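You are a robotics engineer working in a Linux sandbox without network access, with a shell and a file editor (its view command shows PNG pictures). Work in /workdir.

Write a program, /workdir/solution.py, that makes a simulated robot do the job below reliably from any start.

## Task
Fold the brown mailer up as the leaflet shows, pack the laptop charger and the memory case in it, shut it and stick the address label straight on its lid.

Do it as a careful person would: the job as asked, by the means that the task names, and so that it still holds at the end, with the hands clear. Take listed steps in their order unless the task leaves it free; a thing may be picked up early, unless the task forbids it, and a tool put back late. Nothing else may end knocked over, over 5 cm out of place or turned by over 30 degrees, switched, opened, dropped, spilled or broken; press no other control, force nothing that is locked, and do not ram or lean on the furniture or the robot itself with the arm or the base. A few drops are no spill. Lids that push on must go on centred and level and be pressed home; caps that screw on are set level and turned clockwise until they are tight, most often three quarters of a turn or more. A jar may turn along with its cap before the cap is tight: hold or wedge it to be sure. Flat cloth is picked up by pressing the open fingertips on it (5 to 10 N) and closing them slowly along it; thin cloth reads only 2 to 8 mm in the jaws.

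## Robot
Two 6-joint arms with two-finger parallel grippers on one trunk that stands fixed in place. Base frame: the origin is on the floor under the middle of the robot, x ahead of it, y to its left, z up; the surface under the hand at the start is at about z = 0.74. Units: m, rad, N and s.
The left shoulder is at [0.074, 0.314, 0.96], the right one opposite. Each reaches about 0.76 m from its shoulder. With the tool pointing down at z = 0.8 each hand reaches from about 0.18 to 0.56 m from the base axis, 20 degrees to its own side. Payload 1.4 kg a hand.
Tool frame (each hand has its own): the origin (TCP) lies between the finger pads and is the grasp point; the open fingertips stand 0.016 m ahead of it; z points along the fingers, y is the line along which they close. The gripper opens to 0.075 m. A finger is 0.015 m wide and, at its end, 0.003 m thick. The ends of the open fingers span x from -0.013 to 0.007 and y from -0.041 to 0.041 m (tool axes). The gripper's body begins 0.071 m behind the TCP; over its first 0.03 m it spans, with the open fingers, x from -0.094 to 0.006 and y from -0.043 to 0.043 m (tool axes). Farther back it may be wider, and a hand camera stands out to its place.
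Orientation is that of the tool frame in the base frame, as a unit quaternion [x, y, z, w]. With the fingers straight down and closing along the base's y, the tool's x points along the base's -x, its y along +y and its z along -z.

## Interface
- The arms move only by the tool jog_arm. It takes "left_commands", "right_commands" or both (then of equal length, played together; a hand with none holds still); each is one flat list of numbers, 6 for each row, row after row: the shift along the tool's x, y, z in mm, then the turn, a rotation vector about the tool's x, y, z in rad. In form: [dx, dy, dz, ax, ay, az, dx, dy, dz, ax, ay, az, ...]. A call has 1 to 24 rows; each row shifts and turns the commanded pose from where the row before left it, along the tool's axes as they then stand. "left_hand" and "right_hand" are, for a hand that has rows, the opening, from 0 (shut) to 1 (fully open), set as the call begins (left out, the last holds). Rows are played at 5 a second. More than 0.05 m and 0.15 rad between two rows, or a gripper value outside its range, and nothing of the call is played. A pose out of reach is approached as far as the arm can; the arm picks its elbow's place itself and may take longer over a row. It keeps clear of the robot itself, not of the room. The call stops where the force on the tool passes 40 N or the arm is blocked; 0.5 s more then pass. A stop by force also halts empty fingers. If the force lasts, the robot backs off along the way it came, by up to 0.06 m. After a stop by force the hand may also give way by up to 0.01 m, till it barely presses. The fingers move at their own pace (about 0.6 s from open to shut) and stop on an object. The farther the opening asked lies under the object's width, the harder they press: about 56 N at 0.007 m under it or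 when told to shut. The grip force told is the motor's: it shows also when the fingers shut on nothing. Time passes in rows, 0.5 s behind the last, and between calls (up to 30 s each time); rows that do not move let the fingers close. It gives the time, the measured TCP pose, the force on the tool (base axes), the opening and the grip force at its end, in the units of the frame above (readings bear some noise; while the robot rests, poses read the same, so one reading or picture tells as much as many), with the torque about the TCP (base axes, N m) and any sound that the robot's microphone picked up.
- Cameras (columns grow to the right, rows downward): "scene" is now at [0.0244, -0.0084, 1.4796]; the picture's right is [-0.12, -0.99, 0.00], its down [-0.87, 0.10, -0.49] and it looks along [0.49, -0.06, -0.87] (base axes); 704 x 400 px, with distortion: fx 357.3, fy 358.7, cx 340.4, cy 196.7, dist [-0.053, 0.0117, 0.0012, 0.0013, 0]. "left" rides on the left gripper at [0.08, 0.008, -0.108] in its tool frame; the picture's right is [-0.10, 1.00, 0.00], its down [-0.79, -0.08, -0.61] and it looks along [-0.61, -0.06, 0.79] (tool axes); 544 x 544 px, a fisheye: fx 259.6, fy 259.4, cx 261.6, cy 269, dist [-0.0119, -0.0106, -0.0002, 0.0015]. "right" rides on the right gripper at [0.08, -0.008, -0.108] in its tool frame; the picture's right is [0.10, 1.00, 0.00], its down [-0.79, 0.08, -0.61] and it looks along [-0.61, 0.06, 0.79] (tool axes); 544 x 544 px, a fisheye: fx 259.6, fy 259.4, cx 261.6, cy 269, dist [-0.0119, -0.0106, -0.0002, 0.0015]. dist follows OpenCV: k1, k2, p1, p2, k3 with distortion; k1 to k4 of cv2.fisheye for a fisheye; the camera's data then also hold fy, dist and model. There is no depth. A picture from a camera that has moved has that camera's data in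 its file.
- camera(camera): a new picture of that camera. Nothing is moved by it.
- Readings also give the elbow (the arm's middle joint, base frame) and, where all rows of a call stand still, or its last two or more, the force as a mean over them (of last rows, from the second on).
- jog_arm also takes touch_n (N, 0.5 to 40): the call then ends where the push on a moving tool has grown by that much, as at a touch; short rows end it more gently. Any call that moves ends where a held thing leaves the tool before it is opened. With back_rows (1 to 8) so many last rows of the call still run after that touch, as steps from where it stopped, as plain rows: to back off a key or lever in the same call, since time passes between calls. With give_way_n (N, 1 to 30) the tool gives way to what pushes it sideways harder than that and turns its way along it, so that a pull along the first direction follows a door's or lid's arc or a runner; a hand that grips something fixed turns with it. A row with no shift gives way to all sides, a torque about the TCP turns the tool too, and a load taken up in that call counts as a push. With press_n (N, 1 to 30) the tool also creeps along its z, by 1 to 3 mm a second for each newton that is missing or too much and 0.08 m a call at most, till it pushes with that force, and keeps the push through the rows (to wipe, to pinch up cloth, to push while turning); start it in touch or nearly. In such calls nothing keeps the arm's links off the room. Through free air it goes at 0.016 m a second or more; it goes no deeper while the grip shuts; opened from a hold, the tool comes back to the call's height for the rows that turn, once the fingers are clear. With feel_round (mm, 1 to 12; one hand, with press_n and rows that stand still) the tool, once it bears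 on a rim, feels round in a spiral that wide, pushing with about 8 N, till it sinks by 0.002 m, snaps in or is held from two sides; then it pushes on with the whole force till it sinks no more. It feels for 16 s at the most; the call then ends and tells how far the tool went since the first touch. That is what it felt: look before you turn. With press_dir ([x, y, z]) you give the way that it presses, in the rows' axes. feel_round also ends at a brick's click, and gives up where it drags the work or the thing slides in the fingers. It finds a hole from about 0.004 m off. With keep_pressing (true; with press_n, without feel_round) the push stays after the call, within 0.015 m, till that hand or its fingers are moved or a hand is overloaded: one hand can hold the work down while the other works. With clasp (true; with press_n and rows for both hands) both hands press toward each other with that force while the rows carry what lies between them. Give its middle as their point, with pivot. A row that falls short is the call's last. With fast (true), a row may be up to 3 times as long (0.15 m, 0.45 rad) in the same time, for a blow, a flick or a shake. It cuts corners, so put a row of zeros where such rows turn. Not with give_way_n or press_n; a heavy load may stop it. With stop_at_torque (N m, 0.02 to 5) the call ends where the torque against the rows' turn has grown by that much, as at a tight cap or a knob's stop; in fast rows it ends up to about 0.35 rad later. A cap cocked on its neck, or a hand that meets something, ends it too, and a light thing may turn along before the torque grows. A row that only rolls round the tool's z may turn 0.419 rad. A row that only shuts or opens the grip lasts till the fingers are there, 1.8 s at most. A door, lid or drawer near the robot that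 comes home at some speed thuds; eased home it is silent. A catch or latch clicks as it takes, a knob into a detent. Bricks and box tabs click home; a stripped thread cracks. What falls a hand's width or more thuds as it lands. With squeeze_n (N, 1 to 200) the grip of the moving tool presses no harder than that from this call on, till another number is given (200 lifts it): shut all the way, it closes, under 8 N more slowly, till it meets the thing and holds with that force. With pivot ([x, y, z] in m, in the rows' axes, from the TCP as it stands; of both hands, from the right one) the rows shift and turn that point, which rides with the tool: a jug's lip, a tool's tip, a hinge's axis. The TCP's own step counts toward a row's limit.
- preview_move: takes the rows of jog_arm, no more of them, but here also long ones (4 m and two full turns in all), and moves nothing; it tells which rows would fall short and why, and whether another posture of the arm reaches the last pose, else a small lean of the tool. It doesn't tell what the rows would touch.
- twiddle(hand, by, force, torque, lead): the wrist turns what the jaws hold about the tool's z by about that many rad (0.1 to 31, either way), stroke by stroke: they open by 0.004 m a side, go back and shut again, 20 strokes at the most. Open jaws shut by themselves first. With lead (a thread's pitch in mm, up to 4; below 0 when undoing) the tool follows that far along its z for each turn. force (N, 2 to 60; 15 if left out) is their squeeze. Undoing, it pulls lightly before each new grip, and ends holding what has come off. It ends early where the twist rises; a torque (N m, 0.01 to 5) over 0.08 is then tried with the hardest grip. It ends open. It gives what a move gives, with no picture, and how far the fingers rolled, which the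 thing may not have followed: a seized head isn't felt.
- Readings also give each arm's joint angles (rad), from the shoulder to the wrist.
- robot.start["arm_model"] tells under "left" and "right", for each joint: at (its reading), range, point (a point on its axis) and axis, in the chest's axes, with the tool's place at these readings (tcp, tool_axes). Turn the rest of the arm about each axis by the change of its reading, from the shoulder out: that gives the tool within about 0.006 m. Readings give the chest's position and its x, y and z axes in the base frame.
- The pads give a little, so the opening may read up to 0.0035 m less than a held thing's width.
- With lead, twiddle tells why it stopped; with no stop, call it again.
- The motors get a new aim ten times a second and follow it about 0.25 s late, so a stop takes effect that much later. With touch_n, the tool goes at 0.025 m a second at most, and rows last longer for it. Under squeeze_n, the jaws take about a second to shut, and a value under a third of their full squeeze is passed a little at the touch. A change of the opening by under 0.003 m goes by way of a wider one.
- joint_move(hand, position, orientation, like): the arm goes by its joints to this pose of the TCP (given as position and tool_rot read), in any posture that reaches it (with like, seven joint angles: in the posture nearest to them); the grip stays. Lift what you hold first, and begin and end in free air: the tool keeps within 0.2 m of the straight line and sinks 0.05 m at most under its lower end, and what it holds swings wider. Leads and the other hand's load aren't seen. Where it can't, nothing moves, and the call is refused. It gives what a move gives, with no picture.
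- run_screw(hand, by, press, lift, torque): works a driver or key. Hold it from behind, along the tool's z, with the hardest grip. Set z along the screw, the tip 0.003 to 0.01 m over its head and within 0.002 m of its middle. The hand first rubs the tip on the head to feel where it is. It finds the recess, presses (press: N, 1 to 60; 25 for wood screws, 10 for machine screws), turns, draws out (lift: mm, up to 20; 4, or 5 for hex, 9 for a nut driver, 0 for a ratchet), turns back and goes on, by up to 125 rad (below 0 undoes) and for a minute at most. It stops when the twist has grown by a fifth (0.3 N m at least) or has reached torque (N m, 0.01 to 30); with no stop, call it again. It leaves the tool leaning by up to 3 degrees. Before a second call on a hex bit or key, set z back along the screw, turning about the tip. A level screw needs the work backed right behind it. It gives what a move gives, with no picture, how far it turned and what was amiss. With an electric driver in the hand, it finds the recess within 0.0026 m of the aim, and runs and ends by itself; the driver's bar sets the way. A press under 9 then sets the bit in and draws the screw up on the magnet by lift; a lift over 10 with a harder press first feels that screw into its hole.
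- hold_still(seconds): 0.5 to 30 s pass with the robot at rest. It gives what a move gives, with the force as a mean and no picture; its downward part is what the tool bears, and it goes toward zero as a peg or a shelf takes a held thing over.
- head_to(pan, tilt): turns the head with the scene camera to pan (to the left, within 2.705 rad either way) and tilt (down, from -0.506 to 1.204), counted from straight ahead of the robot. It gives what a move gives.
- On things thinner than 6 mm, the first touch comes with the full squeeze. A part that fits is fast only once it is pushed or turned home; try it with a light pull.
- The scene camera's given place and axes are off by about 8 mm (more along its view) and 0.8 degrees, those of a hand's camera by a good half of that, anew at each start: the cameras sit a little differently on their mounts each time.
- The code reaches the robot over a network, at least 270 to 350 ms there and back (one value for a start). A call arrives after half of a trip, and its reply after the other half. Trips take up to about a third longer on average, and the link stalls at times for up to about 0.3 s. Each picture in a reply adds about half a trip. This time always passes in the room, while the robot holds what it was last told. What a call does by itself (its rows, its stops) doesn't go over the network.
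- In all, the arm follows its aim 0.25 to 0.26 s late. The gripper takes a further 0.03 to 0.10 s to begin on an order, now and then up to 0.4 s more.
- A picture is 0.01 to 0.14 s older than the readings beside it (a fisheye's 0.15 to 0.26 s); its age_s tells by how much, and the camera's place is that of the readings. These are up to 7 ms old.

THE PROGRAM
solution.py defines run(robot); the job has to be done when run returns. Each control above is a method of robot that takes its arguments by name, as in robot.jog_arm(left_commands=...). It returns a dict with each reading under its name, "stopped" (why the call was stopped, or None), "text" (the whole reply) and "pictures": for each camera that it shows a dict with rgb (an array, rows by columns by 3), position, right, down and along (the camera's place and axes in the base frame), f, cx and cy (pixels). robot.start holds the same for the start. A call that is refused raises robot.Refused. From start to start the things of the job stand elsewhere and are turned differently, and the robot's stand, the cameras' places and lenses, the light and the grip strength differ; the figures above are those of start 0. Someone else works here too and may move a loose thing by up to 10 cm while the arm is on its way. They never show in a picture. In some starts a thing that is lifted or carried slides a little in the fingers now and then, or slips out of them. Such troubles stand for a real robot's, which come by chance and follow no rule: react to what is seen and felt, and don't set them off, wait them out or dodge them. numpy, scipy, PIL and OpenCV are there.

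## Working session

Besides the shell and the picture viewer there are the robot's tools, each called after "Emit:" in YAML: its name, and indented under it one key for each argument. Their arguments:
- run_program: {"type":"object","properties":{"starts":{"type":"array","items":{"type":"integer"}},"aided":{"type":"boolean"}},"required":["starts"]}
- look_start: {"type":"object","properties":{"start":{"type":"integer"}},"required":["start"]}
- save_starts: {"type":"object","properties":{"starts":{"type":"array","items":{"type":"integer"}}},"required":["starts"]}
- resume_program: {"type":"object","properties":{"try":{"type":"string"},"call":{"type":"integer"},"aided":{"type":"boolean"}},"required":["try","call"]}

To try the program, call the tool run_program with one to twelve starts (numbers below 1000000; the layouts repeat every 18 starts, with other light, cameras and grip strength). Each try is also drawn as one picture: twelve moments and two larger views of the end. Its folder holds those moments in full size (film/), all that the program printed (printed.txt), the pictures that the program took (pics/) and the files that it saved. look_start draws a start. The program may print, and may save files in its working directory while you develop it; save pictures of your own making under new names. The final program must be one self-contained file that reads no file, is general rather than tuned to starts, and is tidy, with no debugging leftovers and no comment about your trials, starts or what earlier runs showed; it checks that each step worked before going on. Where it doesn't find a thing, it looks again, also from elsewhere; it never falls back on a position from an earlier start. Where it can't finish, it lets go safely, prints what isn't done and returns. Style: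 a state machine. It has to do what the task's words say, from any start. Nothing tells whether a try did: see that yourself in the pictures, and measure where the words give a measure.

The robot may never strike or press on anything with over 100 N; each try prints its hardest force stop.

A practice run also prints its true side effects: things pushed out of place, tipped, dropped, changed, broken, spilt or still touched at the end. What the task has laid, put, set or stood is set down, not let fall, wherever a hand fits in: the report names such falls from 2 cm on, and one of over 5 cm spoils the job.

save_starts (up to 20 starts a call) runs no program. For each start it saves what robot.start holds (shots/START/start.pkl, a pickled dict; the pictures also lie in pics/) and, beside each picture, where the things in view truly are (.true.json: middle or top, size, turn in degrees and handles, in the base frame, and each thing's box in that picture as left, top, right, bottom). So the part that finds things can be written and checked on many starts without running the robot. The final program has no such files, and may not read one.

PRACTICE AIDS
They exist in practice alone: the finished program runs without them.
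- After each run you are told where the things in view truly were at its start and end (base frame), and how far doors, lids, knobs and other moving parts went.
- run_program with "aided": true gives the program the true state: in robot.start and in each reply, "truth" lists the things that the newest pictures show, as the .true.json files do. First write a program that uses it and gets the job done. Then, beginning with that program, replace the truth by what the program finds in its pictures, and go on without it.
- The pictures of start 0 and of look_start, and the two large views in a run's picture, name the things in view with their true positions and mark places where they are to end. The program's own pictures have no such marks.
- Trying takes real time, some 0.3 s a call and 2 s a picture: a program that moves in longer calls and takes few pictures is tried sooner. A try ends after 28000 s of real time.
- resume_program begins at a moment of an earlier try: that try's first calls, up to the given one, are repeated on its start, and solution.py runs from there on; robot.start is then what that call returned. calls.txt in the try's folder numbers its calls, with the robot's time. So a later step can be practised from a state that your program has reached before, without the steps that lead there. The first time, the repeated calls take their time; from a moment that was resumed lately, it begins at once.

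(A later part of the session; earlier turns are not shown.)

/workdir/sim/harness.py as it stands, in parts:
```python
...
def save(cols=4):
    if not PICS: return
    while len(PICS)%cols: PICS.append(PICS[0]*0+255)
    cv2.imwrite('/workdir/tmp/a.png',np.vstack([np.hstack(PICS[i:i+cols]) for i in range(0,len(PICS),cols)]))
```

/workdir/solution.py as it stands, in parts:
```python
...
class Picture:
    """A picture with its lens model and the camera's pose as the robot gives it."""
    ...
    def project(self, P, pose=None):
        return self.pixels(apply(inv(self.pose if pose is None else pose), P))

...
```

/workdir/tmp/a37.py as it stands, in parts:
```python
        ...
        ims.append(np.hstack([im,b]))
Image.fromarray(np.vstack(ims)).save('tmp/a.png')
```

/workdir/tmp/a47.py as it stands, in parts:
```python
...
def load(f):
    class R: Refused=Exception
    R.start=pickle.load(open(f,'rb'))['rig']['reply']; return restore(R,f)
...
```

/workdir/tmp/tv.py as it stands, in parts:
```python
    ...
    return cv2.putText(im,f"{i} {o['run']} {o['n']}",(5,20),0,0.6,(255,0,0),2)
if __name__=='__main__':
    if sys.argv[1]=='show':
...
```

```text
truly, at the start (base frame, m): brown mailer middle [0.346, -0.087, 0.741], turned -104.0 degrees; laptop charger middle [0.339, 0.267, 0.751], turned -154.0 degrees; brown mailer inside top [0.35, -0.088, 0.743], turned -104.0 degrees; memory case middle [0.3, 0.357, 0.748], turned 176.0 degrees; address label middle [0.425, -0.426, 0.815], turned -72.0 degrees; brown mailer front wall middle [0.256, -0.065, 0.741], turned to 0.0 degrees (shut 90.0, open 0.0); brown mailer right outer wall middle [0.315, -0.213, 0.741], turned to 0.0 degrees (shut 90.0, open 0.0); brown mailer right front ear middle [0.228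, -0.184, 0.741], turned to -0.0 degrees (shut 90.0, open 0.0); brown mailer right wall top middle [0.307, -0.247, 0.741], turned to 0.0 degrees (shut 90.0, open 0.0); brown mailer left front ear middle [0.286, 0.054, 0.741], turned to -0.0 degrees (shut 90.0, open 0.0); brown mailer back wall middle [0.437, -0.109, 0.741], turned to -0.0 degrees (shut 90.0, open 0.0); brown mailer right back ear middle [0.406, -0.228, 0.741], turned to 0.0 degrees (shut 90.0, open 0.0); brown mailer right inner wall middle [0.299, -0.281, 0.741], turned to 0.0 degrees (shut 90.0, open 0.0); brown mailer left outer wall middle [0.377, 0.039, 0.741], turned to 0.0 degrees (shut 90.0, open 0.0); brown mailer left wall top middle [0.386, 0.073, 0.741], turned to 0.0 degrees (shut 90.0, open 0.0); brown mailer left inner wall middle [0.394, 0.106, 0.741], turned to 0.0 degrees (shut 90.0, open 0.0)
truly, at the end (base frame, m): brown mailer middle [0.377, -0.069, 0.742], turned -91.0 degrees; laptop charger middle [0.339, 0.267, 0.751], turned -154.0 degrees; brown mailer inside top [0.381, -0.069, 0.743], turned -91.0 degrees; memory case middle [0.3, 0.357, 0.748], turned 176.0 degrees; address label middle [0.425, -0.426, 0.815], turned -72.0 degrees; red plug middle [0.269, 0.465, 0.745], turned -90.0 degrees; label feeder middle [0.45, -0.417, 0.777], turned -72.0 degrees; red lead middle [0.42, 0.465, 0.743]; yellow plug middle [0.268, 0.575, 0.746], turned -90.0 degrees; brown mailer right inner wall middle [0.372, -0.268, 0.742], turned to -0.0 degrees (shut 90.0, open 0.0); yellow lead middle [0.42, 0.575, 0.743]; orange plug middle [0.27, 0.63, 0.744], turned -90.0 degrees; brown mailer right wall top middle [0.373, -0.234, 0.742], turned to 0.5 degrees (shut 90.0, open 0.0);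 brown mailer right front ear middle [0.282, -0.189, 0.742], turned to 0.0 degrees (shut 90.0, open 0.0); new keyboard middle [0.41, -0.615, 0.751], turned 0.0 degrees; brown mailer right outer wall middle [0.374, -0.199, 0.741], turned to -0.0 degrees (shut 90.0, open 0.0)
truly, parts that move: brown mailer front wall turns from 90 (shut) to 0 (open) degrees: 0 at the start, 0 to 0 on the way, 0 at the end; brown mailer right outer wall turns from 90 (shut) to 0 (open) degrees: 0 at the start, -0.1 to 0 on the way, -0 at the end; brown mailer right front ear turns from 90 (shut) to 0 (open) degrees: -0 at the start, -0 to -0 on the way, 0 at the end; brown mailer right wall top turns from 90 (shut) to 0 (open) degrees: 0 at the start, 0 to 0.5 on the way, 0.5 at the end; brown mailer left front ear turns from 90 (shut) to 0 (open) degrees: -0 at the start, -0 to -0 on the way, 0 at the end; brown mailer back wall turns from 90 (shut) to 0 (open) degrees: -0 at the start, -0 to -0 on the way, 0 at the end; brown mailer right back ear turns from 90 (shut) to 0 (open) degrees: 0 at the start, 0 to 0 on the way, 0 at the end; brown mailer right inner wall turns from 90 (shut) to 0 (open) degrees: 0 at the start, 0 to 0 on the way, -0 at the end
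    0 s: finding the things
    5 s: calibrating the hands
   94 s: calibrating the hands
  161 s: calibrating the hands
Stopped: calibrating the hands does not succeed. Not done: calibrating the hands; laying the items ready; creasing the side strips; creasing the left wing; creasing the front wall; raising the back wall; raising the front wall; turning the ears in; rolling the side walls; packing the charger and the memory case; folding the lid's wings; folding the tuck flap; shutting the lid; taking the label; sticking the label on; rubbing the label down.

start 197: the program ran to its end; ended at 1069 s after 460 calls; force stops 1, the hardest at 40 N; side effects: none; picture: runs/077_start197/film.png
truly, at the start (base frame, m): brown mailer middle [0.356, -0.06, 0.741], turned -108.0 degrees; laptop charger middle [0.618, 0.205, 0.751], turned -58.0 degrees; brown mailer inside top [0.359, -0.061, 0.743], turned -108.0 degrees; memory case middle [0.37, 0.271, 0.748], turned -109.0 degrees; address label middle [0.496, -0.39, 0.815], turned -64.0 degrees; brown mailer right outer wall middle [0.315, -0.183, 0.741], turned to 0.0 degrees (shut 90.0, open 0.0); brown mailer left inner wall middle [0.418, 0.129, 0.741], turned to 0.0 degrees (shut 90.0, open 0.0); brown mailer right front ear middle [0.23, -0.147, 0.741], turned to -0.0 degrees (shut 90.0, open 0.0); brown mailer right wall top middle [0.304, -0.216, 0.741], turned to 0.0 degrees (shut 90.0, open 0.0); brown mailer left wall top middle [0.407, 0.097, 0.741], turned to 0.0 degrees (shut 90.0, open 0.0); brown mailer left front ear middle [0.307, 0.085, 0.741], turned to -0.0 degrees (shut 90.0, open 0.0); brown mailer front wall middle [0.268, -0.03, 0.741], turned to 0.0 degrees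 (shut 90.0, open 0.0); brown mailer left outer wall middle [0.396, 0.064, 0.741], turned to 0.0 degrees (shut 90.0, open 0.0); brown mailer right inner wall middle [0.293, -0.249, 0.741], turned to 0.0 degrees (shut 90.0, open 0.0); brown mailer right back ear middle [0.404, -0.205, 0.741], turned to 0.0 degrees (shut 90.0, open 0.0); brown mailer back wall middle [0.444, -0.089, 0.741], turned to -0.0 degrees (shut 90.0, open 0.0)
truly, at the end (base frame, m): memory case middle [0.414, -0.003, 0.751], turned 116.0 degrees; address label middle [0.432, 0.019, 0.804], turned -64.0 degrees; red plug middle [0.269, 0.465, 0.745], turned -90.0 degrees; red lead middle [0.42, 0.465, 0.743]; yellow plug middle [0.268, 0.575, 0.746], turned -90.0 degrees; yellow lead middle [0.42, 0.575, 0.743]; orange plug middle [0.27, 0.63, 0.744], turned -90.0 degrees; label feeder middle [0.519, -0.379, 0.777], turned -64.0 degrees; new keyboard middle [0.41, -0.615, 0.751], turned 0.0 degrees; orange lead middle [0.42, 0.628, 0.743]; brown mailer left wall top middle [0.381, 0.119, 0.805], turned to 79.3 degrees (shut 90.0, open 0.0); brown mailer left outer wall middle [0.38, 0.122, 0.773], turned to 89.7 degrees (shut 90.0, open 0.0); red plug middle [0.572, 0.465, 0.745], turned -90.0 degrees; brown mailer left inner wall middle [0.383, 0.116, 0.775], turned to 100.0 degrees (shut 90.0, open 0.0); brown mailer left lid wing middle [0.386, 0.111, 0.779], turned to 93.3 degrees (shut 90.0, open 0.0); yellow plug middle [0.572, 0.575, 0.746], turned -90.0 degrees
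truly, parts that move: brown mailer right outer wall turns from 90 (shut) to 0 (open) degrees: 0 at the start, -0.2 to 90.4 on the way, 89.7 at the end; brown mailer left inner wall turns from 90 (shut) to 0 (open) degrees: 0 at the start, 0 to 121.9 on the way, 100 at the end; brown mailer right front ear turns from 90 (shut) to 0 (open) degrees: -0 at the start, -4 to 163.4 on the way, 89.5 at the end; brown mailer right wall top turns from 90 (shut) to 0 (open) degrees: 0 at the start, -0.8 to 82.5 on the way, 79 at the end; brown mailer left wall top turns from 90 (shut) to 0 (open) degrees: 0 at the start, -1.2 to 81.2 on the way, 79.3 at the end; brown mailer left front ear turns from 90 (shut) to 0 (open) degrees: -0 at the start, -4 to 153.5 on the way, 89.5 at the end; brown mailer front wall turns from 90 (shut) to 0 (open) degrees: 0 at the start, 0 to 136.6 on the way, 83.7 at the end; brown mailer left outer wall turns from 90 (shut) to 0 (open) degrees: 0 at the start, -0.2 to 92.6 on the way, 89.7 at the end
    0 s: finding the things
    4 s: calibrating the hands
   89 s: laying the items ready
  110 s: laying the items ready
  138 s: laying the items ready
  142 s: creasing the side strips
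  178 s: creasing the side strips
  194 s: creasing the side strips
  194 s: creasing the left wing
  214 s: creasing the left wing
  214 s: creasing the front wall
  254 s: creasing the front wall
  273 s: creasing the front wall
  273 s: raising the back wall
  354 s: raising the back wall
  354 s: raising the front wall
  416 s: raising the front wall
  416 s: turning the ears in
  475 s: turning the ears in
  475 s: rolling the side walls
  543 s: turning the ears in
  584 s: turning the ears in
  584 s: rolling the side walls
  634 s: turning the ears in
  634 s: packing the charger and the memory case
  659 s: packing the charger and the memory case
  685 s: packing the charger and the memory case
  689 s: folding the lid's wings
  752 s: folding the lid's wings
  820 s: folding the lid's wings
  820 s: folding the tuck flap
  862 s: folding the tuck flap
  862 s: shutting the lid
  915 s: shutting the lid
  915 s: taking the label
  934 s: taking the label
  963 s: sticking the label on
 1000 s: rubbing the label down
The mailer is folded, packed, shut and labelled.

start 181: the program ran to its end; ended at 1047 s after 457 calls; force stops 1, the hardest at 40 N; side effects: none; picture: runs/077_start181/film.png
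truly, at the start (base frame, m): brown mailer middle [0.348, -0.062, 0.741], turned -86.0 degrees; laptop charger middle [0.444, 0.371, 0.751], turned -114.0 degrees; brown mailer inside top [0.352, -0.062, 0.743], turned -86.0 degrees; memory case middle [0.437, 0.191, 0.748], turned -78.0 degrees; address label middle [0.531, -0.383, 0.815], turned -54.0 degrees; brown mailer left inner wall middle [0.334, 0.137, 0.741], turned to 0.0 degrees (shut 90.0, open 0.0); brown mailer left wall top middle [0.336, 0.102, 0.741], turned to 0.0 degrees (shut 90.0, open 0.0); brown mailer left outer wall middle [0.339, 0.068, 0.741], turned to 0.0 degrees (shut 90.0, open 0.0); brown mailer front wall middle [0.256, -0.069, 0.741], turned to 0.0 degrees (shut 90.0, open 0.0); brown mailer left front ear middle [0.248, 0.053, 0.741], turned to -0.0 degrees (shut 90.0, open 0.0); brown mailer right front ear middle [0.266, -0.191, 0.741], turned to -0.0 degrees (shut 90.0, open 0.0); brown mailer left back ear middle [0.431, 0.067, 0.741], turned to 0.0 degrees (shut 90.0, open 0.0); brown mailer right outer wall middle [0.358, -0.192, 0.741], turned to 0.0 degrees (shut 90.0, open 0.0); brown mailer right wall top middle [0.36, -0.227, 0.741], turned to 0.0 degrees (shut 90.0, open 0.0); brown mailer back wall middle [0.441, -0.055, 0.741], turned to -0.0 degrees (shut 90.0, open 0.0); brown mailer right inner wall middle [0.363, -0.261, 0.741], turned to 0.0 degrees (shut 90.0, open 0.0)
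truly, at the end (base frame, m): brown mailer middle [0.436, 0.01, 0.741], turned -65.0 degrees; laptop charger middle [0.445, 0.039, 0.754], turned 115.0 degrees; brown mailer inside top [0.44, 0.012, 0.743], turned -65.0 degrees; memory case middle [0.425, -0.025, 0.751], turned -66.0 degrees; address label middle [0.452, -0.002, 0.804], turned -65.0 degrees; red plug middle [0.319, 0.465, 0.745], turned -90.0 degrees; yellow plug middle [0.318, 0.575, 0.746], turned -90.0 degrees; red lead middle [0.47, 0.465, 0.743]; orange plug middle [0.32, 0.63, 0.744], turned -90.0 degrees; label feeder middle [0.552, -0.367, 0.777], turned -54.0 degrees; yellow lead middle [0.47, 0.575, 0.743]; new keyboard middle [0.46, -0.615, 0.751], turned 0.0 degrees; orange lead middle [0.47, 0.628, 0.743]; brown mailer left wall top middle [0.396, 0.097, 0.805], turned to 80.0 degrees (shut 90.0, open 0.0); brown mailer left outer wall middle [0.395, 0.1, 0.773], turned to 89.6 degrees (shut 90.0, open 0.0); brown mailer left back ear middle [0.43, 0.112, 0.775], turned to 89.6 degrees (shut 90.0, open 0.0)
truly, parts that move: brown mailer left inner wall turns from 90 (shut) to 0 (open) degrees: 0 at the start, -0.1 to 124.2 on the way, 98.2 at the end; brown mailer left wall top turns from 90 (shut) to 0 (open) degrees: 0 at the start, 0 to 82.2 on the way, 80 at the end; brown mailer left outer wall turns from 90 (shut) to 0 (open) degrees: 0 at the start, -0.2 to 91.3 on the way, 89.6 at the end; brown mailer front wall turns from 90 (shut) to 0 (open) degrees: 0 at the start, 0 to 140 on the way, 84.1 at the end; brown mailer left front ear turns from 90 (shut) to 0 (open) degrees: -0 at the start, -10.8 to 155.8 on the way, 89.5 at the end; brown mailer right front ear turns from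 90 (shut) to 0 (open) degrees: -0 at the start, -10.8 to 160 on the way, 89.5 at the end; brown mailer left back ear turns from 90 (shut) to 0 (open) degrees: 0 at the start, -9.3 to 151.5 on the way, 89.6 at the end; brown mailer right outer wall turns from 90 (shut) to 0 (open) degrees: 0 at the start, -0.2 to 91 on the way, 89.6 at the end
    0 s: finding the things
    4 s: calibrating the hands
   70 s: laying the items ready
   95 s: laying the items ready
  117 s: laying the items ready
  121 s: creasing the side strips
  157 s: creasing the side strips
  173 s: creasing the side strips
  173 s: creasing the left wing
  193 s: creasing the left wing
  193 s: creasing the front wall
  231 s: creasing the front wall
  250 s: creasing the front wall
  250 s: raising the back wall
  312 s: raising the back wall
  312 s: raising the front wall
  372 s: raising the front wall
  372 s: turning the ears in
  432 s: turning the ears in
  432 s: rolling the side walls
  499 s: turning the ears in
  558 s: turning the ears in
  558 s: rolling the side walls
  618 s: turning the ears in
  618 s: packing the charger and the memory case
  644 s: packing the charger and the memory case
  670 s: packing the charger and the memory case
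  675 s: folding the lid's wings
  736 s: folding the lid's wings
  803 s: folding the lid's wings
  803 s: folding the tuck flap
  845 s: folding the tuck flap
  845 s: shutting the lid
  898 s: shutting the lid
  898 s: taking the label
  916 s: taking the label
  944 s: sticking the label on
  981 s: rubbing the label down
The mailer is folded, packed, shut and labelled.

start 189: the program ran to its end; ended at 1151 s after 509 calls; force stops 0; side effects: none; picture: runs/077_start189/film.png
truly, at the start (base frame, m): brown mailer middle [0.329, -0.032, 0.741], turned -98.0 degrees; laptop charger middle [0.198, 0.213, 0.751], turned -81.0 degrees; brown mailer inside top [0.332, -0.033, 0.743], turned -98.0 degrees; memory case middle [0.336, 0.338, 0.748], turned -9.0 degrees; address label middle [0.417, -0.379, 0.815], turned -112.0 degrees; brown mailer left inner wall middle [0.357, 0.165, 0.741], turned to 0.0 degrees (shut 90.0, open 0.0); brown mailer right outer wall middle [0.31, -0.161, 0.742], turned to -0.0 degrees (shut 90.0, open 0.0); brown mailer left wall top middle [0.352, 0.131, 0.741], turned to 0.0 degrees (shut 90.0, open 0.0); brown mailer right wall top middle [0.305, -0.195, 0.742], turned to 0.0 degrees (shut 90.0, open 0.0); brown mailer right front ear middle [0.22, -0.14, 0.742], turned to -0.0 degrees (shut 90.0, open 0.0); brown mailer left outer wall middle [0.347, 0.097, 0.741], turned to -0.0 degrees (shut 90.0, open 0.0); brown mailer right back ear middle [0.402, -0.166, 0.741], turned to 0.0 degrees (shut 90.0, open 0.0); brown mailer right inner wall middle [0.3, -0.229, 0.741], turned to 0.0 degrees (shut 90.0, open 0.0); brown mailer front wall middle [0.237, -0.019, 0.742], turned to 0.0 degrees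 (shut 90.0, open 0.0); brown mailer left front ear middle [0.255, 0.102, 0.742], turned to -0.0 degrees (shut 90.0, open 0.0); brown mailer back wall middle [0.421, -0.045, 0.741], turned to 0.0 degrees (shut 90.0, open 0.0)
truly, at the end (base frame, m): brown mailer middle [0.436, 0.002, 0.741], turned -74.0 degrees; laptop charger middle [0.448, 0.033, 0.754], turned -74.0 degrees; memory case middle [0.419, -0.031, 0.751], turned -75.0 degrees; address label middle [0.445, -0.017, 0.804], turned -74.0 degrees; red plug middle [0.219, 0.465, 0.745], turned -90.0 degrees; label feeder middle [0.441, -0.388, 0.777], turned -112.0 degrees; red lead middle [0.37, 0.465, 0.743]; yellow plug middle [0.218, 0.575, 0.746], turned -90.0 degrees; yellow lead middle [0.37, 0.575, 0.743]; new keyboard middle [0.36, -0.615, 0.751], turned 0.0 degrees; orange plug middle [0.22, 0.63, 0.744], turned -90.0 degrees; orange lead middle [0.37, 0.628, 0.743]; red plug middle [0.522, 0.465, 0.745], turned -90.0 degrees; yellow plug middle [0.522, 0.575, 0.746], turned -90.0 degrees; brown mailer left wall top middle [0.41, 0.093, 0.805], turned to 78.9 degrees (shut 90.0, open 0.0); orange plug middle [0.52, 0.63, 0.744], turned -90.0 degrees
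truly, parts that move: brown mailer left inner wall turns from 90 (shut) to 0 (open) degrees: 0 at the start, 0 to 122.5 on the way, 100.3 at the end; brown mailer right outer wall turns from 90 (shut) to 0 (open) degrees: -0 at the start, -0.1 to 90.7 on the way, 89.7 at the end; brown mailer left wall top turns from 90 (shut) to 0 (open) degrees: 0 at the start, -0.1 to 80.2 on the way, 78.9 at the end; brown mailer right wall top turns from 90 (shut) to 0 (open) degrees: 0 at the start, -1.1 to 80.2 on the way, 77.8 at the end; brown mailer right front ear turns from 90 (shut) to 0 (open) degrees: -0 at the start, -3.6 to 162.1 on the way, 89.5 at the end; brown mailer left outer wall turns from 90 (shut) to 0 (open) degrees: -0 at the start, -0.2 to 92.2 on the way, 89.7 at the end; brown mailer right back ear turns from 90 (shut) to 0 (open) degrees: 0 at the start, -0.9 to 156 on the way, 89.5 at the end; brown mailer right inner wall turns from 90 (shut) to 0 (open) degrees: 0 at the start, 0 to 135 on the way, 101.4 at the end
    0 s: finding the things
    4 s: calibrating the hands
   87 s: laying the items ready
  108 s: laying the items ready
  122 s: laying the items ready
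  143 s: laying the items ready
  147 s: creasing the side strips
  182 s: creasing the side strips
  199 s: creasing the side strips
  215 s: creasing the side strips
  215 s: creasing the left wing
  235 s: creasing the left wing
  273 s: creasing the left wing
  273 s: creasing the front wall
  311 s: creasing the front wall
  331 s: creasing the front wall
  331 s: raising the back wall
  393 s: raising the back wall
  393 s: raising the front wall
  454 s: raising the front wall
  454 s: turning the ears in
  512 s: turning the ears in
  512 s: rolling the side walls
  582 s: turning the ears in
  642 s: turning the ears in
  642 s: rolling the side walls
  708 s: turning the ears in
  708 s: packing the charger and the memory case
  753 s: packing the charger and the memory case
  778 s: packing the charger and the memory case
  782 s: folding the lid's wings
  845 s: folding the lid's wings
  912 s: folding the lid's wings
  912 s: folding the tuck flap
  953 s: folding the tuck flap
  953 s: shutting the lid
 1006 s: shutting the lid
 1006 s: taking the label
 1024 s: taking the label
 1050 s: sticking the label on
 1082 s: rubbing the label down
The mailer is folded, packed, shut and labelled.

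start 180: the program ran to its end; ended at 1068 s after 465 calls; force stops 0; side effects: none; picture: runs/077_start180/film.png
truly, at the start (base frame, m): brown mailer middle [0.357, 0.085, 0.741], turned -102.0 degrees; laptop charger middle [0.408, 0.353, 0.751], turned -169.0 degrees; brown mailer inside top [0.361, 0.084, 0.743], turned -102.0 degrees; memory case middle [0.593, 0.279, 0.748], turned -109.0 degrees; address label middle [0.578, -0.356, 0.815], turned -89.0 degrees; brown mailer right front ear middle [0.241, -0.015, 0.741], turned to -0.0 degrees (shut 90.0, open 0.0); brown mailer right wall top middle [0.322, -0.076, 0.741], turned to 0.0 degrees (shut 90.0, open 0.0); brown mailer right outer wall middle [0.329, -0.042, 0.741], turned to 0.0 degrees (shut 90.0, open 0.0); brown mailer right inner wall middle [0.314, -0.109, 0.741], turned to 0.0 degrees (shut 90.0, open 0.0); brown mailer left front ear middle [0.294, 0.224, 0.741], turned to -0.0 degrees (shut 90.0, open 0.0); brown mailer left outer wall middle [0.385, 0.212, 0.741], turned to 0.0 degrees (shut 90.0, open 0.0); brown mailer left wall top middle [0.392, 0.246, 0.741], turned to 0.0 degrees (shut 90.0, open 0.0); brown mailer right back ear middle [0.42, -0.054, 0.741], turned to 0.0 degrees (shut 90.0, open 0.0); brown mailer left inner wall middle [0.4, 0.28, 0.741], turned to 0.0 degrees (shut 90.0, open 0.0); brown mailer front wall middle [0.266, 0.105, 0.741], turned to 0.0 degrees (shut 90.0, open 0.0); brown mailer left back ear middle [0.473, 0.185, 0.741], turned to 0.0 degrees (shut 90.0, open 0.0)
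truly, at the end (base frame, m): brown mailer middle [0.43, 0.024, 0.741], turned -76.0 degrees; laptop charger middle [0.445, 0.047, 0.754], turned 104.0 degrees; brown mailer inside top [0.434, 0.025, 0.743], turned -76.0 degrees; memory case middle [0.413, -0.01, 0.751], turned -76.0 degrees; address label middle [0.44, 0.007, 0.804], turned -76.0 degrees; red plug middle [0.269, 0.515, 0.745], turned -90.0 degrees; red lead middle [0.42, 0.515, 0.743]; new keyboard middle [0.41, -0.565, 0.751], turned 0.0 degrees; yellow plug middle [0.268, 0.625, 0.746], turned -90.0 degrees; yellow lead middle [0.42, 0.625, 0.743]; orange plug middle [0.27, 0.68, 0.744], turned -90.0 degrees; brown mailer left wall top middle [0.408, 0.116, 0.805], turned to 80.6 degrees (shut 90.0, open 0.0); retaining cap middle [0.431, -0.696, 0.767], turned -90.0 degrees; orange lead middle [0.42, 0.678, 0.743]; brown mailer left outer wall middle [0.407, 0.119, 0.773], turned to 89.6 degrees (shut 90.0, open 0.0); label feeder middle [0.604, -0.356, 0.777], turned -89.0 degrees
truly, parts that move: brown mailer right front ear turns from 90 (shut) to 0 (open) degrees: -0 at the start, -3.8 to 157.8 on the way, 89.5 at the end; brown mailer right wall top turns from 90 (shut) to 0 (open) degrees: 0 at the start, 0 to 83.8 on the way, 78.4 at the end; brown mailer right outer wall turns from 90 (shut) to 0 (open) degrees: 0 at the start, -0.2 to 90.4 on the way, 89.7 at the end; brown mailer right inner wall turns from 90 (shut) to 0 (open) degrees: 0 at the start, 0 to 110.7 on the way, 100.8 at the end; brown mailer left front ear turns from 90 (shut) to 0 (open) degrees: -0 at the start, -3.8 to 156.8 on the way, 89.5 at the end; brown mailer left outer wall turns from 90 (shut) to 0 (open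) degrees: 0 at the start, -0.1 to 91.9 on the way, 89.6 at the end; brown mailer left wall top turns from 90 (shut) to 0 (open) degrees: 0 at the start, -1.3 to 82 on the way, 80.6 at the end; brown mailer right back ear turns from 90 (shut) to 0 (open) degrees: 0 at the start, -0.9 to 159.5 on the way, 89.6 at the end
    0 s: finding the things
    4 s: calibrating the hands
   90 s: laying the items ready
  112 s: laying the items ready
  135 s: laying the items ready
  159 s: laying the items ready
  163 s: creasing the side strips
  179 s: creasing the side strips
  196 s: creasing the side strips
  196 s: creasing the left wing
  215 s: creasing the left wing
  215 s: creasing the front wall
  253 s: creasing the front wall
  273 s: creasing the front wall
  273 s: raising the back wall
  335 s: raising the back wall
  335 s: raising the front wall
  396 s: raising the front wall
  396 s: turning the ears in
  456 s: turning the ears in
  456 s: rolling the side walls
  524 s: turning the ears in
  565 s: turning the ears in
  565 s: rolling the side walls
  639 s: turning the ears in
  639 s: packing the charger and the memory case
  665 s: packing the charger and the memory case
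  691 s: packing the charger and the memory case
  695 s: folding the lid's wings
  759 s: folding the lid's wings
  827 s: folding the lid's wings
  827 s: folding the tuck flap
  869 s: folding the tuck flap
  869 s: shutting the lid
  923 s: shutting the lid
  923 s: taking the label
  940 s: taking the label
  966 s: sticking the label on
  998 s: rubbing the label down
The mailer is folded, packed, shut and labelled.

start 184: the program ran to its end; ended at 1092 s after 467 calls; force stops 0; side effects: none; picture: runs/077_start184/film.png
truly, at the start (base frame, m): brown mailer middle [0.29, -0.079, 0.741], turned -70.0 degrees; laptop charger middle [0.298, 0.228, 0.751], turned 104.0 degrees; brown mailer inside top [0.294, -0.078, 0.743], turned -70.0 degrees; memory case middle [0.454, 0.22, 0.748], turned -92.0 degrees; address label middle [0.382, -0.42, 0.815], turned -112.0 degrees; brown mailer right outer wall middle [0.335, -0.201, 0.741], turned to 0.0 degrees (shut 90.0, open 0.0); brown mailer right wall top middle [0.347, -0.234, 0.741], turned to 0.0 degrees (shut 90.0, open 0.0); brown mailer right inner wall middle [0.359, -0.266, 0.741], turned to 0.0 degrees (shut 90.0, open 0.0); brown mailer left back ear middle [0.334, 0.068, 0.741], turned to 0.0 degrees (shut 90.0, open 0.0); brown mailer left inner wall middle [0.221, 0.108, 0.741], turned to 0.0 degrees (shut 90.0, open 0.0); brown mailer right back ear middle [0.419, -0.162, 0.741], turned to 0.0 degrees (shut 90.0, open 0.0); brown mailer left wall top middle [0.233, 0.076, 0.741], turned to 0.0 degrees (shut 90.0, open 0.0); brown mailer right front ear middle [0.247, -0.226, 0.741], turned to -0.0 degrees (shut 90.0, open 0.0); brown mailer left outer wall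 middle [0.245, 0.043, 0.741], turned to 0.0 degrees (shut 90.0, open 0.0); brown mailer left lid wing middle [0.426, 0.089, 0.741], turned to 0.0 degrees (shut 90.0, open 0.0); brown mailer back wall middle [0.378, -0.047, 0.741], turned to -0.0 degrees (shut 90.0, open 0.0)
truly, at the end (base frame, m): brown mailer middle [0.428, 0.021, 0.741], turned -76.0 degrees; laptop charger middle [0.445, 0.044, 0.754], turned 105.0 degrees; memory case middle [0.413, -0.011, 0.751], turned 106.0 degrees; address label middle [0.435, 0.005, 0.804], turned -76.0 degrees; label feeder middle [0.406, -0.43, 0.777], turned -112.0 degrees; red plug middle [0.219, 0.415, 0.745], turned -90.0 degrees; red lead middle [0.37, 0.415, 0.743]; yellow plug middle [0.218, 0.525, 0.746], turned -90.0 degrees; yellow lead middle [0.37, 0.525, 0.743]; orange plug middle [0.22, 0.58, 0.744], turned -90.0 degrees; orange lead middle [0.37, 0.578, 0.743]; red plug middle [0.522, 0.415, 0.745], turned -90.0 degrees; new keyboard middle [0.36, -0.665, 0.751], turned 0.0 degrees; yellow plug middle [0.522, 0.525, 0.746], turned -90.0 degrees; brown mailer left wall top middle [0.404, 0.114, 0.805], turned to 78.7 degrees (shut 90.0, open 0.0); orange plug middle [0.52, 0.58, 0.744], turned -90.0 degrees
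truly, parts that move: brown mailer right outer wall turns from 90 (shut) to 0 (open) degrees: 0 at the start, -0.2 to 90.9 on the way, 89.6 at the end; brown mailer right wall top turns from 90 (shut) to 0 (open) degrees: 0 at the start, -1 to 82.9 on the way, 80.1 at the end; brown mailer right inner wall turns from 90 (shut) to 0 (open) degrees: 0 at the start, 0 to 133 on the way, 99.1 at the end; brown mailer left back ear turns from 90 (shut) to 0 (open) degrees: 0 at the start, -16 to 145.9 on the way, 89.6 at the end; brown mailer left inner wall turns from 90 (shut) to 0 (open) degrees: 0 at the start, 0 to 125.3 on the way, 100.5 at the end; brown mailer right back ear turns from 90 (shut) to 0 (open) degrees: 0 at the start, -3.3 to 161.1 on the way, 89.6 at the end; brown mailer left wall top turns from 90 (shut) to 0 (open) degrees: 0 at the start, -1.4 to 80.9 on the way, 78.7 at the end; brown mailer right front ear turns from 90 (shut) to 0 (open) degrees: -0 at the start, -11 to 160.7 on the way, 89.5 at the end
    0 s: finding the things
    4 s: calibrating the hands
   92 s: laying the items ready
  113 s: laying the items ready
  142 s: laying the items ready
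  146 s: creasing the side strips
  182 s: creasing the side strips
  199 s: creasing the side strips
  199 s: creasing the left wing
  219 s: creasing the left wing
  219 s: creasing the front wall
  258 s: creasing the front wall
  297 s: creasing the front wall
  297 s: raising the back wall
  361 s: raising the back wall
  361 s: raising the front wall
  421 s: raising the front wall
  421 s: turning the ears in
  480 s: turning the ears in
  480 s: rolling the side walls
  555 s: turning the ears in
  597 s: turning the ears in
  597 s: rolling the side walls
  659 s: turning the ears in
  659 s: packing the charger and the memory case
  686 s: packing the charger and the memory case
  712 s: packing the charger and the memory case
  716 s: folding the lid's wings
  780 s: folding the lid's wings
  848 s: folding the lid's wings
  848 s: folding the tuck flap
  890 s: folding the tuck flap
  890 s: shutting the lid
  946 s: shutting the lid
  946 s: taking the label
  963 s: taking the label
  988 s: sticking the label on
 1022 s: rubbing the label down
The mailer is folded, packed, shut and labelled.

start 185: the program ran to its end; ended at 1079 s after 461 calls; force stops 0; side effects: none; picture: runs/077_start185/film.png
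truly, at the start (base frame, m): brown mailer middle [0.313, 0.056, 0.741], turned -111.0 degrees; laptop charger middle [0.483, 0.305, 0.751], turned 129.0 degrees; brown mailer inside top [0.316, 0.055, 0.743], turned -111.0 degrees; memory case middle [0.296, 0.442, 0.748], turned 133.0 degrees; address label middle [0.527, -0.374, 0.815], turned -65.0 degrees; brown mailer right outer wall middle [0.266, -0.065, 0.741], turned to 0.0 degrees (shut 90.0, open 0.0); brown mailer right wall top middle [0.253, -0.098, 0.741], turned to 0.0 degrees (shut 90.0, open 0.0); brown mailer right front ear middle [0.183, -0.025, 0.741], turned to -0.0 degrees (shut 90.0, open 0.0); brown mailer right back ear middle [0.354, -0.091, 0.741], turned to 0.0 degrees (shut 90.0, open 0.0); brown mailer right inner wall middle [0.241, -0.13, 0.741], turned to 0.0 degrees (shut 90.0, open 0.0); brown mailer front wall middle [0.226, 0.089, 0.741], turned to 0.0 degrees (shut 90.0, open 0.0); brown mailer back wall middle [0.4, 0.023, 0.741], turned to -0.0 degrees (shut 90.0, open 0.0); brown mailer left front ear middle [0.271, 0.203, 0.741], turned to -0.0 degrees (shut 90.0, open 0.0); brown mailer left wall top middle [0.372, 0.21, 0.741], turned to 0.0 degrees (shut 90.0, open 0.0); brown mailer left inner wall middle [0.384, 0.242, 0.741], turned to 0.0 degrees (shut 90.0, open 0.0); brown mailer left outer wall middle [0.359, 0.178, 0.741], turned to 0.0 degrees (shut 90.0, open 0.0)
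truly, at the end (base frame, m): memory case middle [0.428, -0.025, 0.751], turned 120.0 degrees; address label middle [0.456, 0.004, 0.804], turned -59.0 degrees; red plug middle [0.269, 0.515, 0.745], turned -90.0 degrees; red lead middle [0.42, 0.515, 0.743]; new keyboard middle [0.41, -0.565, 0.751], turned 0.0 degrees; yellow plug middle [0.268, 0.625, 0.746], turned -90.0 degrees; label feeder middle [0.551, -0.363, 0.777], turned -65.0 degrees; yellow lead middle [0.42, 0.625, 0.743]; orange plug middle [0.27, 0.68, 0.744], turned -90.0 degrees; retaining cap middle [0.431, -0.696, 0.767], turned -90.0 degrees; brown mailer left wall top middle [0.392, 0.097, 0.805], turned to 77.9 degrees (shut 90.0, open 0.0); orange lead middle [0.42, 0.678, 0.743]; red plug middle [0.572, 0.515, 0.745], turned -90.0 degrees; brown mailer left outer wall middle [0.39, 0.1, 0.773], turned to 89.6 degrees (shut 90.0, open 0.0); brown mailer left inner wall middle [0.394, 0.094, 0.775], turned to 101.3 degrees (shut 90.0, open 0.0); brown mailer left lid wing middle [0.405, 0.092, 0.779], turned to 94.8 degrees (shut 90.0, open 0.0)
truly, parts that move: brown mailer right outer wall turns from 90 (shut) to 0 (open) degrees: 0 at the start, -0.2 to 90.5 on the way, 89.6 at the end; brown mailer right wall top turns from 90 (shut) to 0 (open) degrees: 0 at the start, -1.2 to 82.8 on the way, 79.5 at the end; brown mailer right front ear turns from 90 (shut) to 0 (open) degrees: -0 at the start, -3 to 165.8 on the way, 89.8 at the end; brown mailer right back ear turns from 90 (shut) to 0 (open) degrees: 0 at the start, -0.9 to 154.1 on the way, 89.6 at the end; brown mailer right inner wall turns from 90 (shut) to 0 (open) degrees: 0 at the start, 0 to 110.9 on the way, 99.7 at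 the end; brown mailer front wall turns from 90 (shut) to 0 (open) degrees: 0 at the start, 0 to 136 on the way, 83.7 at the end; brown mailer back wall turns from 90 (shut) to 0 (open) degrees: -0 at the start, -0.1 to 140.8 on the way, 83.7 at the end; brown mailer left front ear turns from 90 (shut) to 0 (open) degrees: -0 at the start, -3 to 156.4 on the way, 89.7 at the end
    0 s: finding the things
    5 s: calibrating the hands
   90 s: laying the items ready
  112 s: laying the items ready
  134 s: laying the items ready
  139 s: creasing the side strips
  174 s: creasing the side strips
  191 s: creasing the side strips
  191 s: creasing the left wing
  211 s: creasing the left wing
  231 s: creasing the left wing
  231 s: creasing the front wall
  269 s: creasing the front wall
  289 s: creasing the front wall
  289 s: raising the back wall
  351 s: raising the back wall
  351 s: raising the front wall
  412 s: raising the front wall
  412 s: turning the ears in
  472 s: turning the ears in
  472 s: rolling the side walls
  544 s: turning the ears in
  584 s: turning the ears in
  584 s: rolling the side walls
  638 s: turning the ears in
  638 s: packing the charger and the memory case
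  664 s: packing the charger and the memory case
  690 s: packing the charger and the memory case
  694 s: folding the lid's wings
  759 s: folding the lid's wings
  827 s: folding the lid's wings
  827 s: folding the tuck flap
  869 s: folding the tuck flap
  869 s: shutting the lid
  922 s: shutting the lid
  922 s: taking the label
  941 s: taking the label
  972 s: sticking the label on
 1009 s: rubbing the label down
The mailer is folded, packed, shut and labelled.

start 191: the program ran to its end; ended at 1150 s after 477 calls; force stops 1, the hardest at 40 N; side effects: none; picture: runs/077_start191/film.png
truly, at the start (base frame, m): brown mailer middle [0.386, -0.082, 0.741], turned -67.0 degrees; laptop charger middle [0.465, 0.315, 0.751], turned 36.0 degrees; brown mailer inside top [0.389, -0.08, 0.743], turned -67.0 degrees; memory case middle [0.604, 0.167, 0.748], turned 61.0 degrees; address label middle [0.528, -0.433, 0.815], turned -108.0 degrees; brown mailer right front ear middle [0.349, -0.23, 0.741], turned to -0.0 degrees (shut 90.0, open 0.0); brown mailer right outer wall middle [0.437, -0.201, 0.741], turned to 0.0 degrees (shut 90.0, open 0.0); brown mailer front wall middle [0.3, -0.118, 0.741], turned to 0.0 degrees (shut 90.0, open 0.0); brown mailer right wall top middle [0.45, -0.233, 0.741], turned to 0.0 degrees (shut 90.0, open 0.0); brown mailer right inner wall middle [0.464, -0.265, 0.741], turned to 0.0 degrees (shut 90.0, open 0.0); brown mailer right back ear middle [0.518, -0.158, 0.741], turned to 0.0 degrees (shut 90.0, open 0.0); brown mailer left inner wall middle [0.307, 0.101, 0.741], turned to 0.0 degrees (shut 90.0, open 0.0); brown mailer left wall top middle [0.321, 0.07, 0.741], turned to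 0.0 degrees (shut 90.0, open 0.0); brown mailer back wall middle [0.471, -0.045, 0.741], turned to -0.0 degrees (shut 90.0, open 0.0); brown mailer left outer wall middle [0.334, 0.038, 0.741], turned to 0.0 degrees (shut 90.0, open 0.0); brown mailer left front ear middle [0.253, -0.005, 0.741], turned to -0.0 degrees (shut 90.0, open 0.0)
truly, at the end (base frame, m): brown mailer middle [0.429, 0.022, 0.741], turned -75.0 degrees; laptop charger middle [0.442, 0.045, 0.754], turned -74.0 degrees; brown mailer inside top [0.432, 0.023, 0.743], turned -75.0 degrees; memory case middle [0.412, -0.013, 0.751], turned 105.0 degrees; address label middle [0.439, 0.005, 0.804], turned -76.0 degrees; red plug middle [0.319, 0.415, 0.745], turned -90.0 degrees; yellow plug middle [0.318, 0.525, 0.746], turned -90.0 degrees; orange plug middle [0.32, 0.58, 0.744], turned -90.0 degrees; red lead middle [0.47, 0.415, 0.743]; yellow lead middle [0.47, 0.525, 0.743]; label feeder middle [0.553, -0.441, 0.777], turned -108.0 degrees; orange lead middle [0.47, 0.578, 0.743]; brown mailer left wall top middle [0.404, 0.114, 0.805], turned to 79.2 degrees (shut 90.0, open 0.0); brown mailer left outer wall middle [0.403, 0.117, 0.773], turned to 89.7 degrees (shut 90.0, open 0.0); brown mailer left inner wall middle [0.405, 0.111, 0.775], turned to 100.0 degrees (shut 90.0, open 0.0); new keyboard middle [0.46, -0.665, 0.751], turned 0.0 degrees
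truly, parts that move: brown mailer right front ear turns from 90 (shut) to 0 (open) degrees: -0 at the start, -2.9 to 161.4 on the way, 89.5 at the end; brown mailer right outer wall turns from 90 (shut) to 0 (open) degrees: 0 at the start, -0.1 to 90.5 on the way, 89.6 at the end; brown mailer front wall turns from 90 (shut) to 0 (open) degrees: 0 at the start, 0 to 135.9 on the way, 83.8 at the end; brown mailer right wall top turns from 90 (shut) to 0 (open) degrees: 0 at the start, -2 to 81.8 on the way, 79.4 at the end; brown mailer right inner wall turns from 90 (shut) to 0 (open) degrees: 0 at the start, 0 to 131.5 on the way, 99.9 at the end; brown mailer right back ear turns from 90 (shut) to 0 (open) degrees: 0 at the start, -0.9 to 158 on the way, 89.6 at the end; brown mailer left inner wall turns from 90 (shut) to 0 (open) degrees: 0 at the start, 0 to 122.5 on the way, 100 at the end; brown mailer left wall top turns from 90 (shut) to 0 (open) degrees: 0 at the start, -1.9 to 80.6 on the way, 79.2 at the end
    0 s: finding the things
    5 s: calibrating the hands
   94 s: laying the items ready
  118 s: laying the items ready
  144 s: laying the items ready
  148 s: creasing the side strips
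  205 s: creasing the side strips
  224 s: creasing the side strips
  224 s: creasing the left wing
  245 s: creasing the left wing
  245 s: creasing the front wall
  284 s: creasing the front wall
  304 s: creasing the front wall
  324 s: creasing the front wall
  324 s: raising the back wall
  388 s: raising the back wall
  388 s: raising the front wall
  451 s: raising the front wall
  451 s: turning the ears in
  512 s: turning the ears in
  512 s: rolling the side walls
  583 s: turning the ears in
  646 s: turning the ears in
  646 s: rolling the side walls
  708 s: turning the ears in
  708 s: packing the charger and the memory case
  735 s: packing the charger and the memory case
  762 s: packing the charger and the memory case
  766 s: folding the lid's wings
  831 s: folding the lid's wings
  901 s: folding the lid's wings
  901 s: folding the tuck flap
  944 s: folding the tuck flap
  944 s: shutting the lid
  999 s: shutting the lid
  999 s: taking the label
 1017 s: taking the label
 1044 s: sticking the label on
 1079 s: rubbing the label down
The mailer is folded, packed, shut and labelled.
```

```bash
cd /workdir; ls runs/077_start193 runs/077_start193/pics | head -70 | tr '\n' ' '; echo; grep camera runs/077_start193/calls.txt | tr '\n' ';' | cut -c1-1500; echo; cat runs/077_start193/pics/$(ls runs/077_start193/pics | grep scene.json | head -1); ls runs/077_start195/pics | grep png | tr '\n' ' '
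```

```text
runs/077_start193: calls.txt film film.png pics printed.txt solution.py  runs/077_start193/pics: 000_left.json 000_left.png 000_right.json 000_right.png 000_scene.json 000_scene.png 003_scene.json 003_scene.png 004_scene.json 004_scene.png 006_scene.json 006_scene.png 017_scene.json 017_scene.png 019_left.json 019_left.png 022_left.json 022_left.png 024_left.json 024_left.png 027_left.json 027_left.png 029_left.json 029_left.png 032_left.json 032_left.png 034_left.json 034_left.png 038_right.json 038_right.png 041_right.json 041_right.png 043_right.json 043_right.png 046_right.json 046_right.png 048_right.json 048_right.png 051_right.json 051_right.png 053_right.json 053_right.png 058_scene.json 058_scene.png 060_scene.json 060_scene.png 066_left.json 066_left.png 077_scene.json 077_scene.png 082_left.json 082_left.png 094_scene.json 094_scene.png 103_scene.json 103_scene.png 112_scene.json 112_scene.png 121_scene.json 121_scene.png 130_scene.json 
3 5.2 s camera;4 6.6 s camera;6 8.4 s camera;14 29.3 s camera;16 33.1 s camera;18 36.2 s camera;20 39.4 s camera;22 44.0 s camera;24 46.7 s camera;26 51.3 s camera;28 54.0 s camera;31 60.2 s camera;33 63.4 s camera;35 66.6 s camera;37 71.1 s camera;39 73.9 s camera;41 78.4 s camera;43 81.2 s camera;46 91.5 s camera;48 94.0 s camera;53 99.7 s camera;62 117.4 s camera;67 122.6 s camera;76 140.1 s camera;84 156.3 s camera;92 172.8 s camera;100 189.8 s camera;108 209.3 s camera;116 228.4 s camera;124 247.6 s camera;132 267.4 s camera;149 329.6 s camera;157 353.5 s camera;174 416.0 s camera;189 476.8 s camera;209 535.8 s camera;245 605.8 s camera;255 630.8 s camera;282 679.1 s camera;312 745.9 s camera;322 771.9 s camera;350 823.1 s camera;360 846.0 s camera;382 888.9 s camera;392 912.0 s camera;413 952.2 s camera;434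 996.1 s camera;455 1038.6 s camera;

{"position": [0.0254, 0.0213, 1.4832], "right": [0.2858, -0.9583, 0.0], "down": [-0.8118, -0.2422, -0.5313], "along": [0.5091, 0.1519, -0.8472], "f": 262.6, "cx": 340.4, "cy": 196.7, "fy": 263.7, "dist": [-0.053, 0.0117, 0.0012, 0.0013, 0], "model": "radial", "age_s": 0.111}000_left.png 000_right.png 000_scene.png 003_scene.png 004_scene.png 006_scene.png 017_scene.png 019_left.png 022_left.png 024_left.png 027_left.png 029_left.png 032_left.png 034_left.png 038_right.png 041_right.png 043_right.png 046_right.png 048_right.png 051_right.png 053_right.png 058_scene.png 060_scene.png 062_left.png 065_left.png 067_left.png 070_left.png 072_left.png 075_left.png 077_left.png 081_right.png 083_right.png 085_right.png 088_right.png 091_right.png 093_right.png 096_right.png 100_scene.png 102_scene.png 104_left.png 106_left.png 109_left.png 111_left.png 113_left.png 116_left.png 118_left.png 121_right.png 124_right.png 126_right.png 128_right.png 131_right.png 133_right.png 135_right.png 139_scene.png 
```

```bash
cd /workdir; cat > tmp/sc.py <<'E'
import sys,json,glob; sys.path.insert(0,'/workdir')
from solution import *
from PIL import Image
def pic(f):
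    d=json.load(open(f[:-4]+'.json')); d['rgb']=np.array(Image.open(f).convert('RGB')); return Picture(d)
def crops(run,idx,w=400):
    fs=sorted(glob.glob(f'runs/{run}/pics/*_scene.png')); out=[]
    for i in idx:
        p=pic(fs[i]); c=p.project(np.array([0.41,0.04,0.76])); r=p.f[0]*0.36
        M=np.array([[w/2/r,0,w/2-c[0]*w/2/r],[0,w/2/r,w*0.4-c[1]*w/2/r]])
        im=cv2.warpAffine(p.rgb,M,(w,int(w*.8)),flags=cv2.INTER_CUBIC); cv2.putText(im,run[-3:]+' '+fs[i][-13:-10],(4,16),0,0.6,(255,0,0),2); out.append(im)
    return out
if __name__=='__main__':
    ims=[]
    for a in sys.argv[1:]:
        run,idx=a.split(':'); ims+=crops(run,[int(i) for i in idx.split(',')],450)
    while len(ims)%4: ims.append(ims[0]*0)
    Image.fromarray(np.vstack([np.hstack(ims[i:i+4]) for i in range(0,len(ims),4)])).save('tmp/a.png')
E
ls runs/077_start187/pics/*_scene.png | sed 's/.*\///' | cut -c1-3 | tr '\n' ' '; python3 tmp/sc.py 077_start193:15,16,17,18,19,20,21,22 077_start187:18,19,20,21,22,23,24,25
```

```text
000 003 004 006 017 027 068 070 087 102 112 121 130 139 148 157 166 175 184 193 212 221 229 248 264 285 313 323 362 372 404 414 452 462 493 503 541 551 588 598 629 
```

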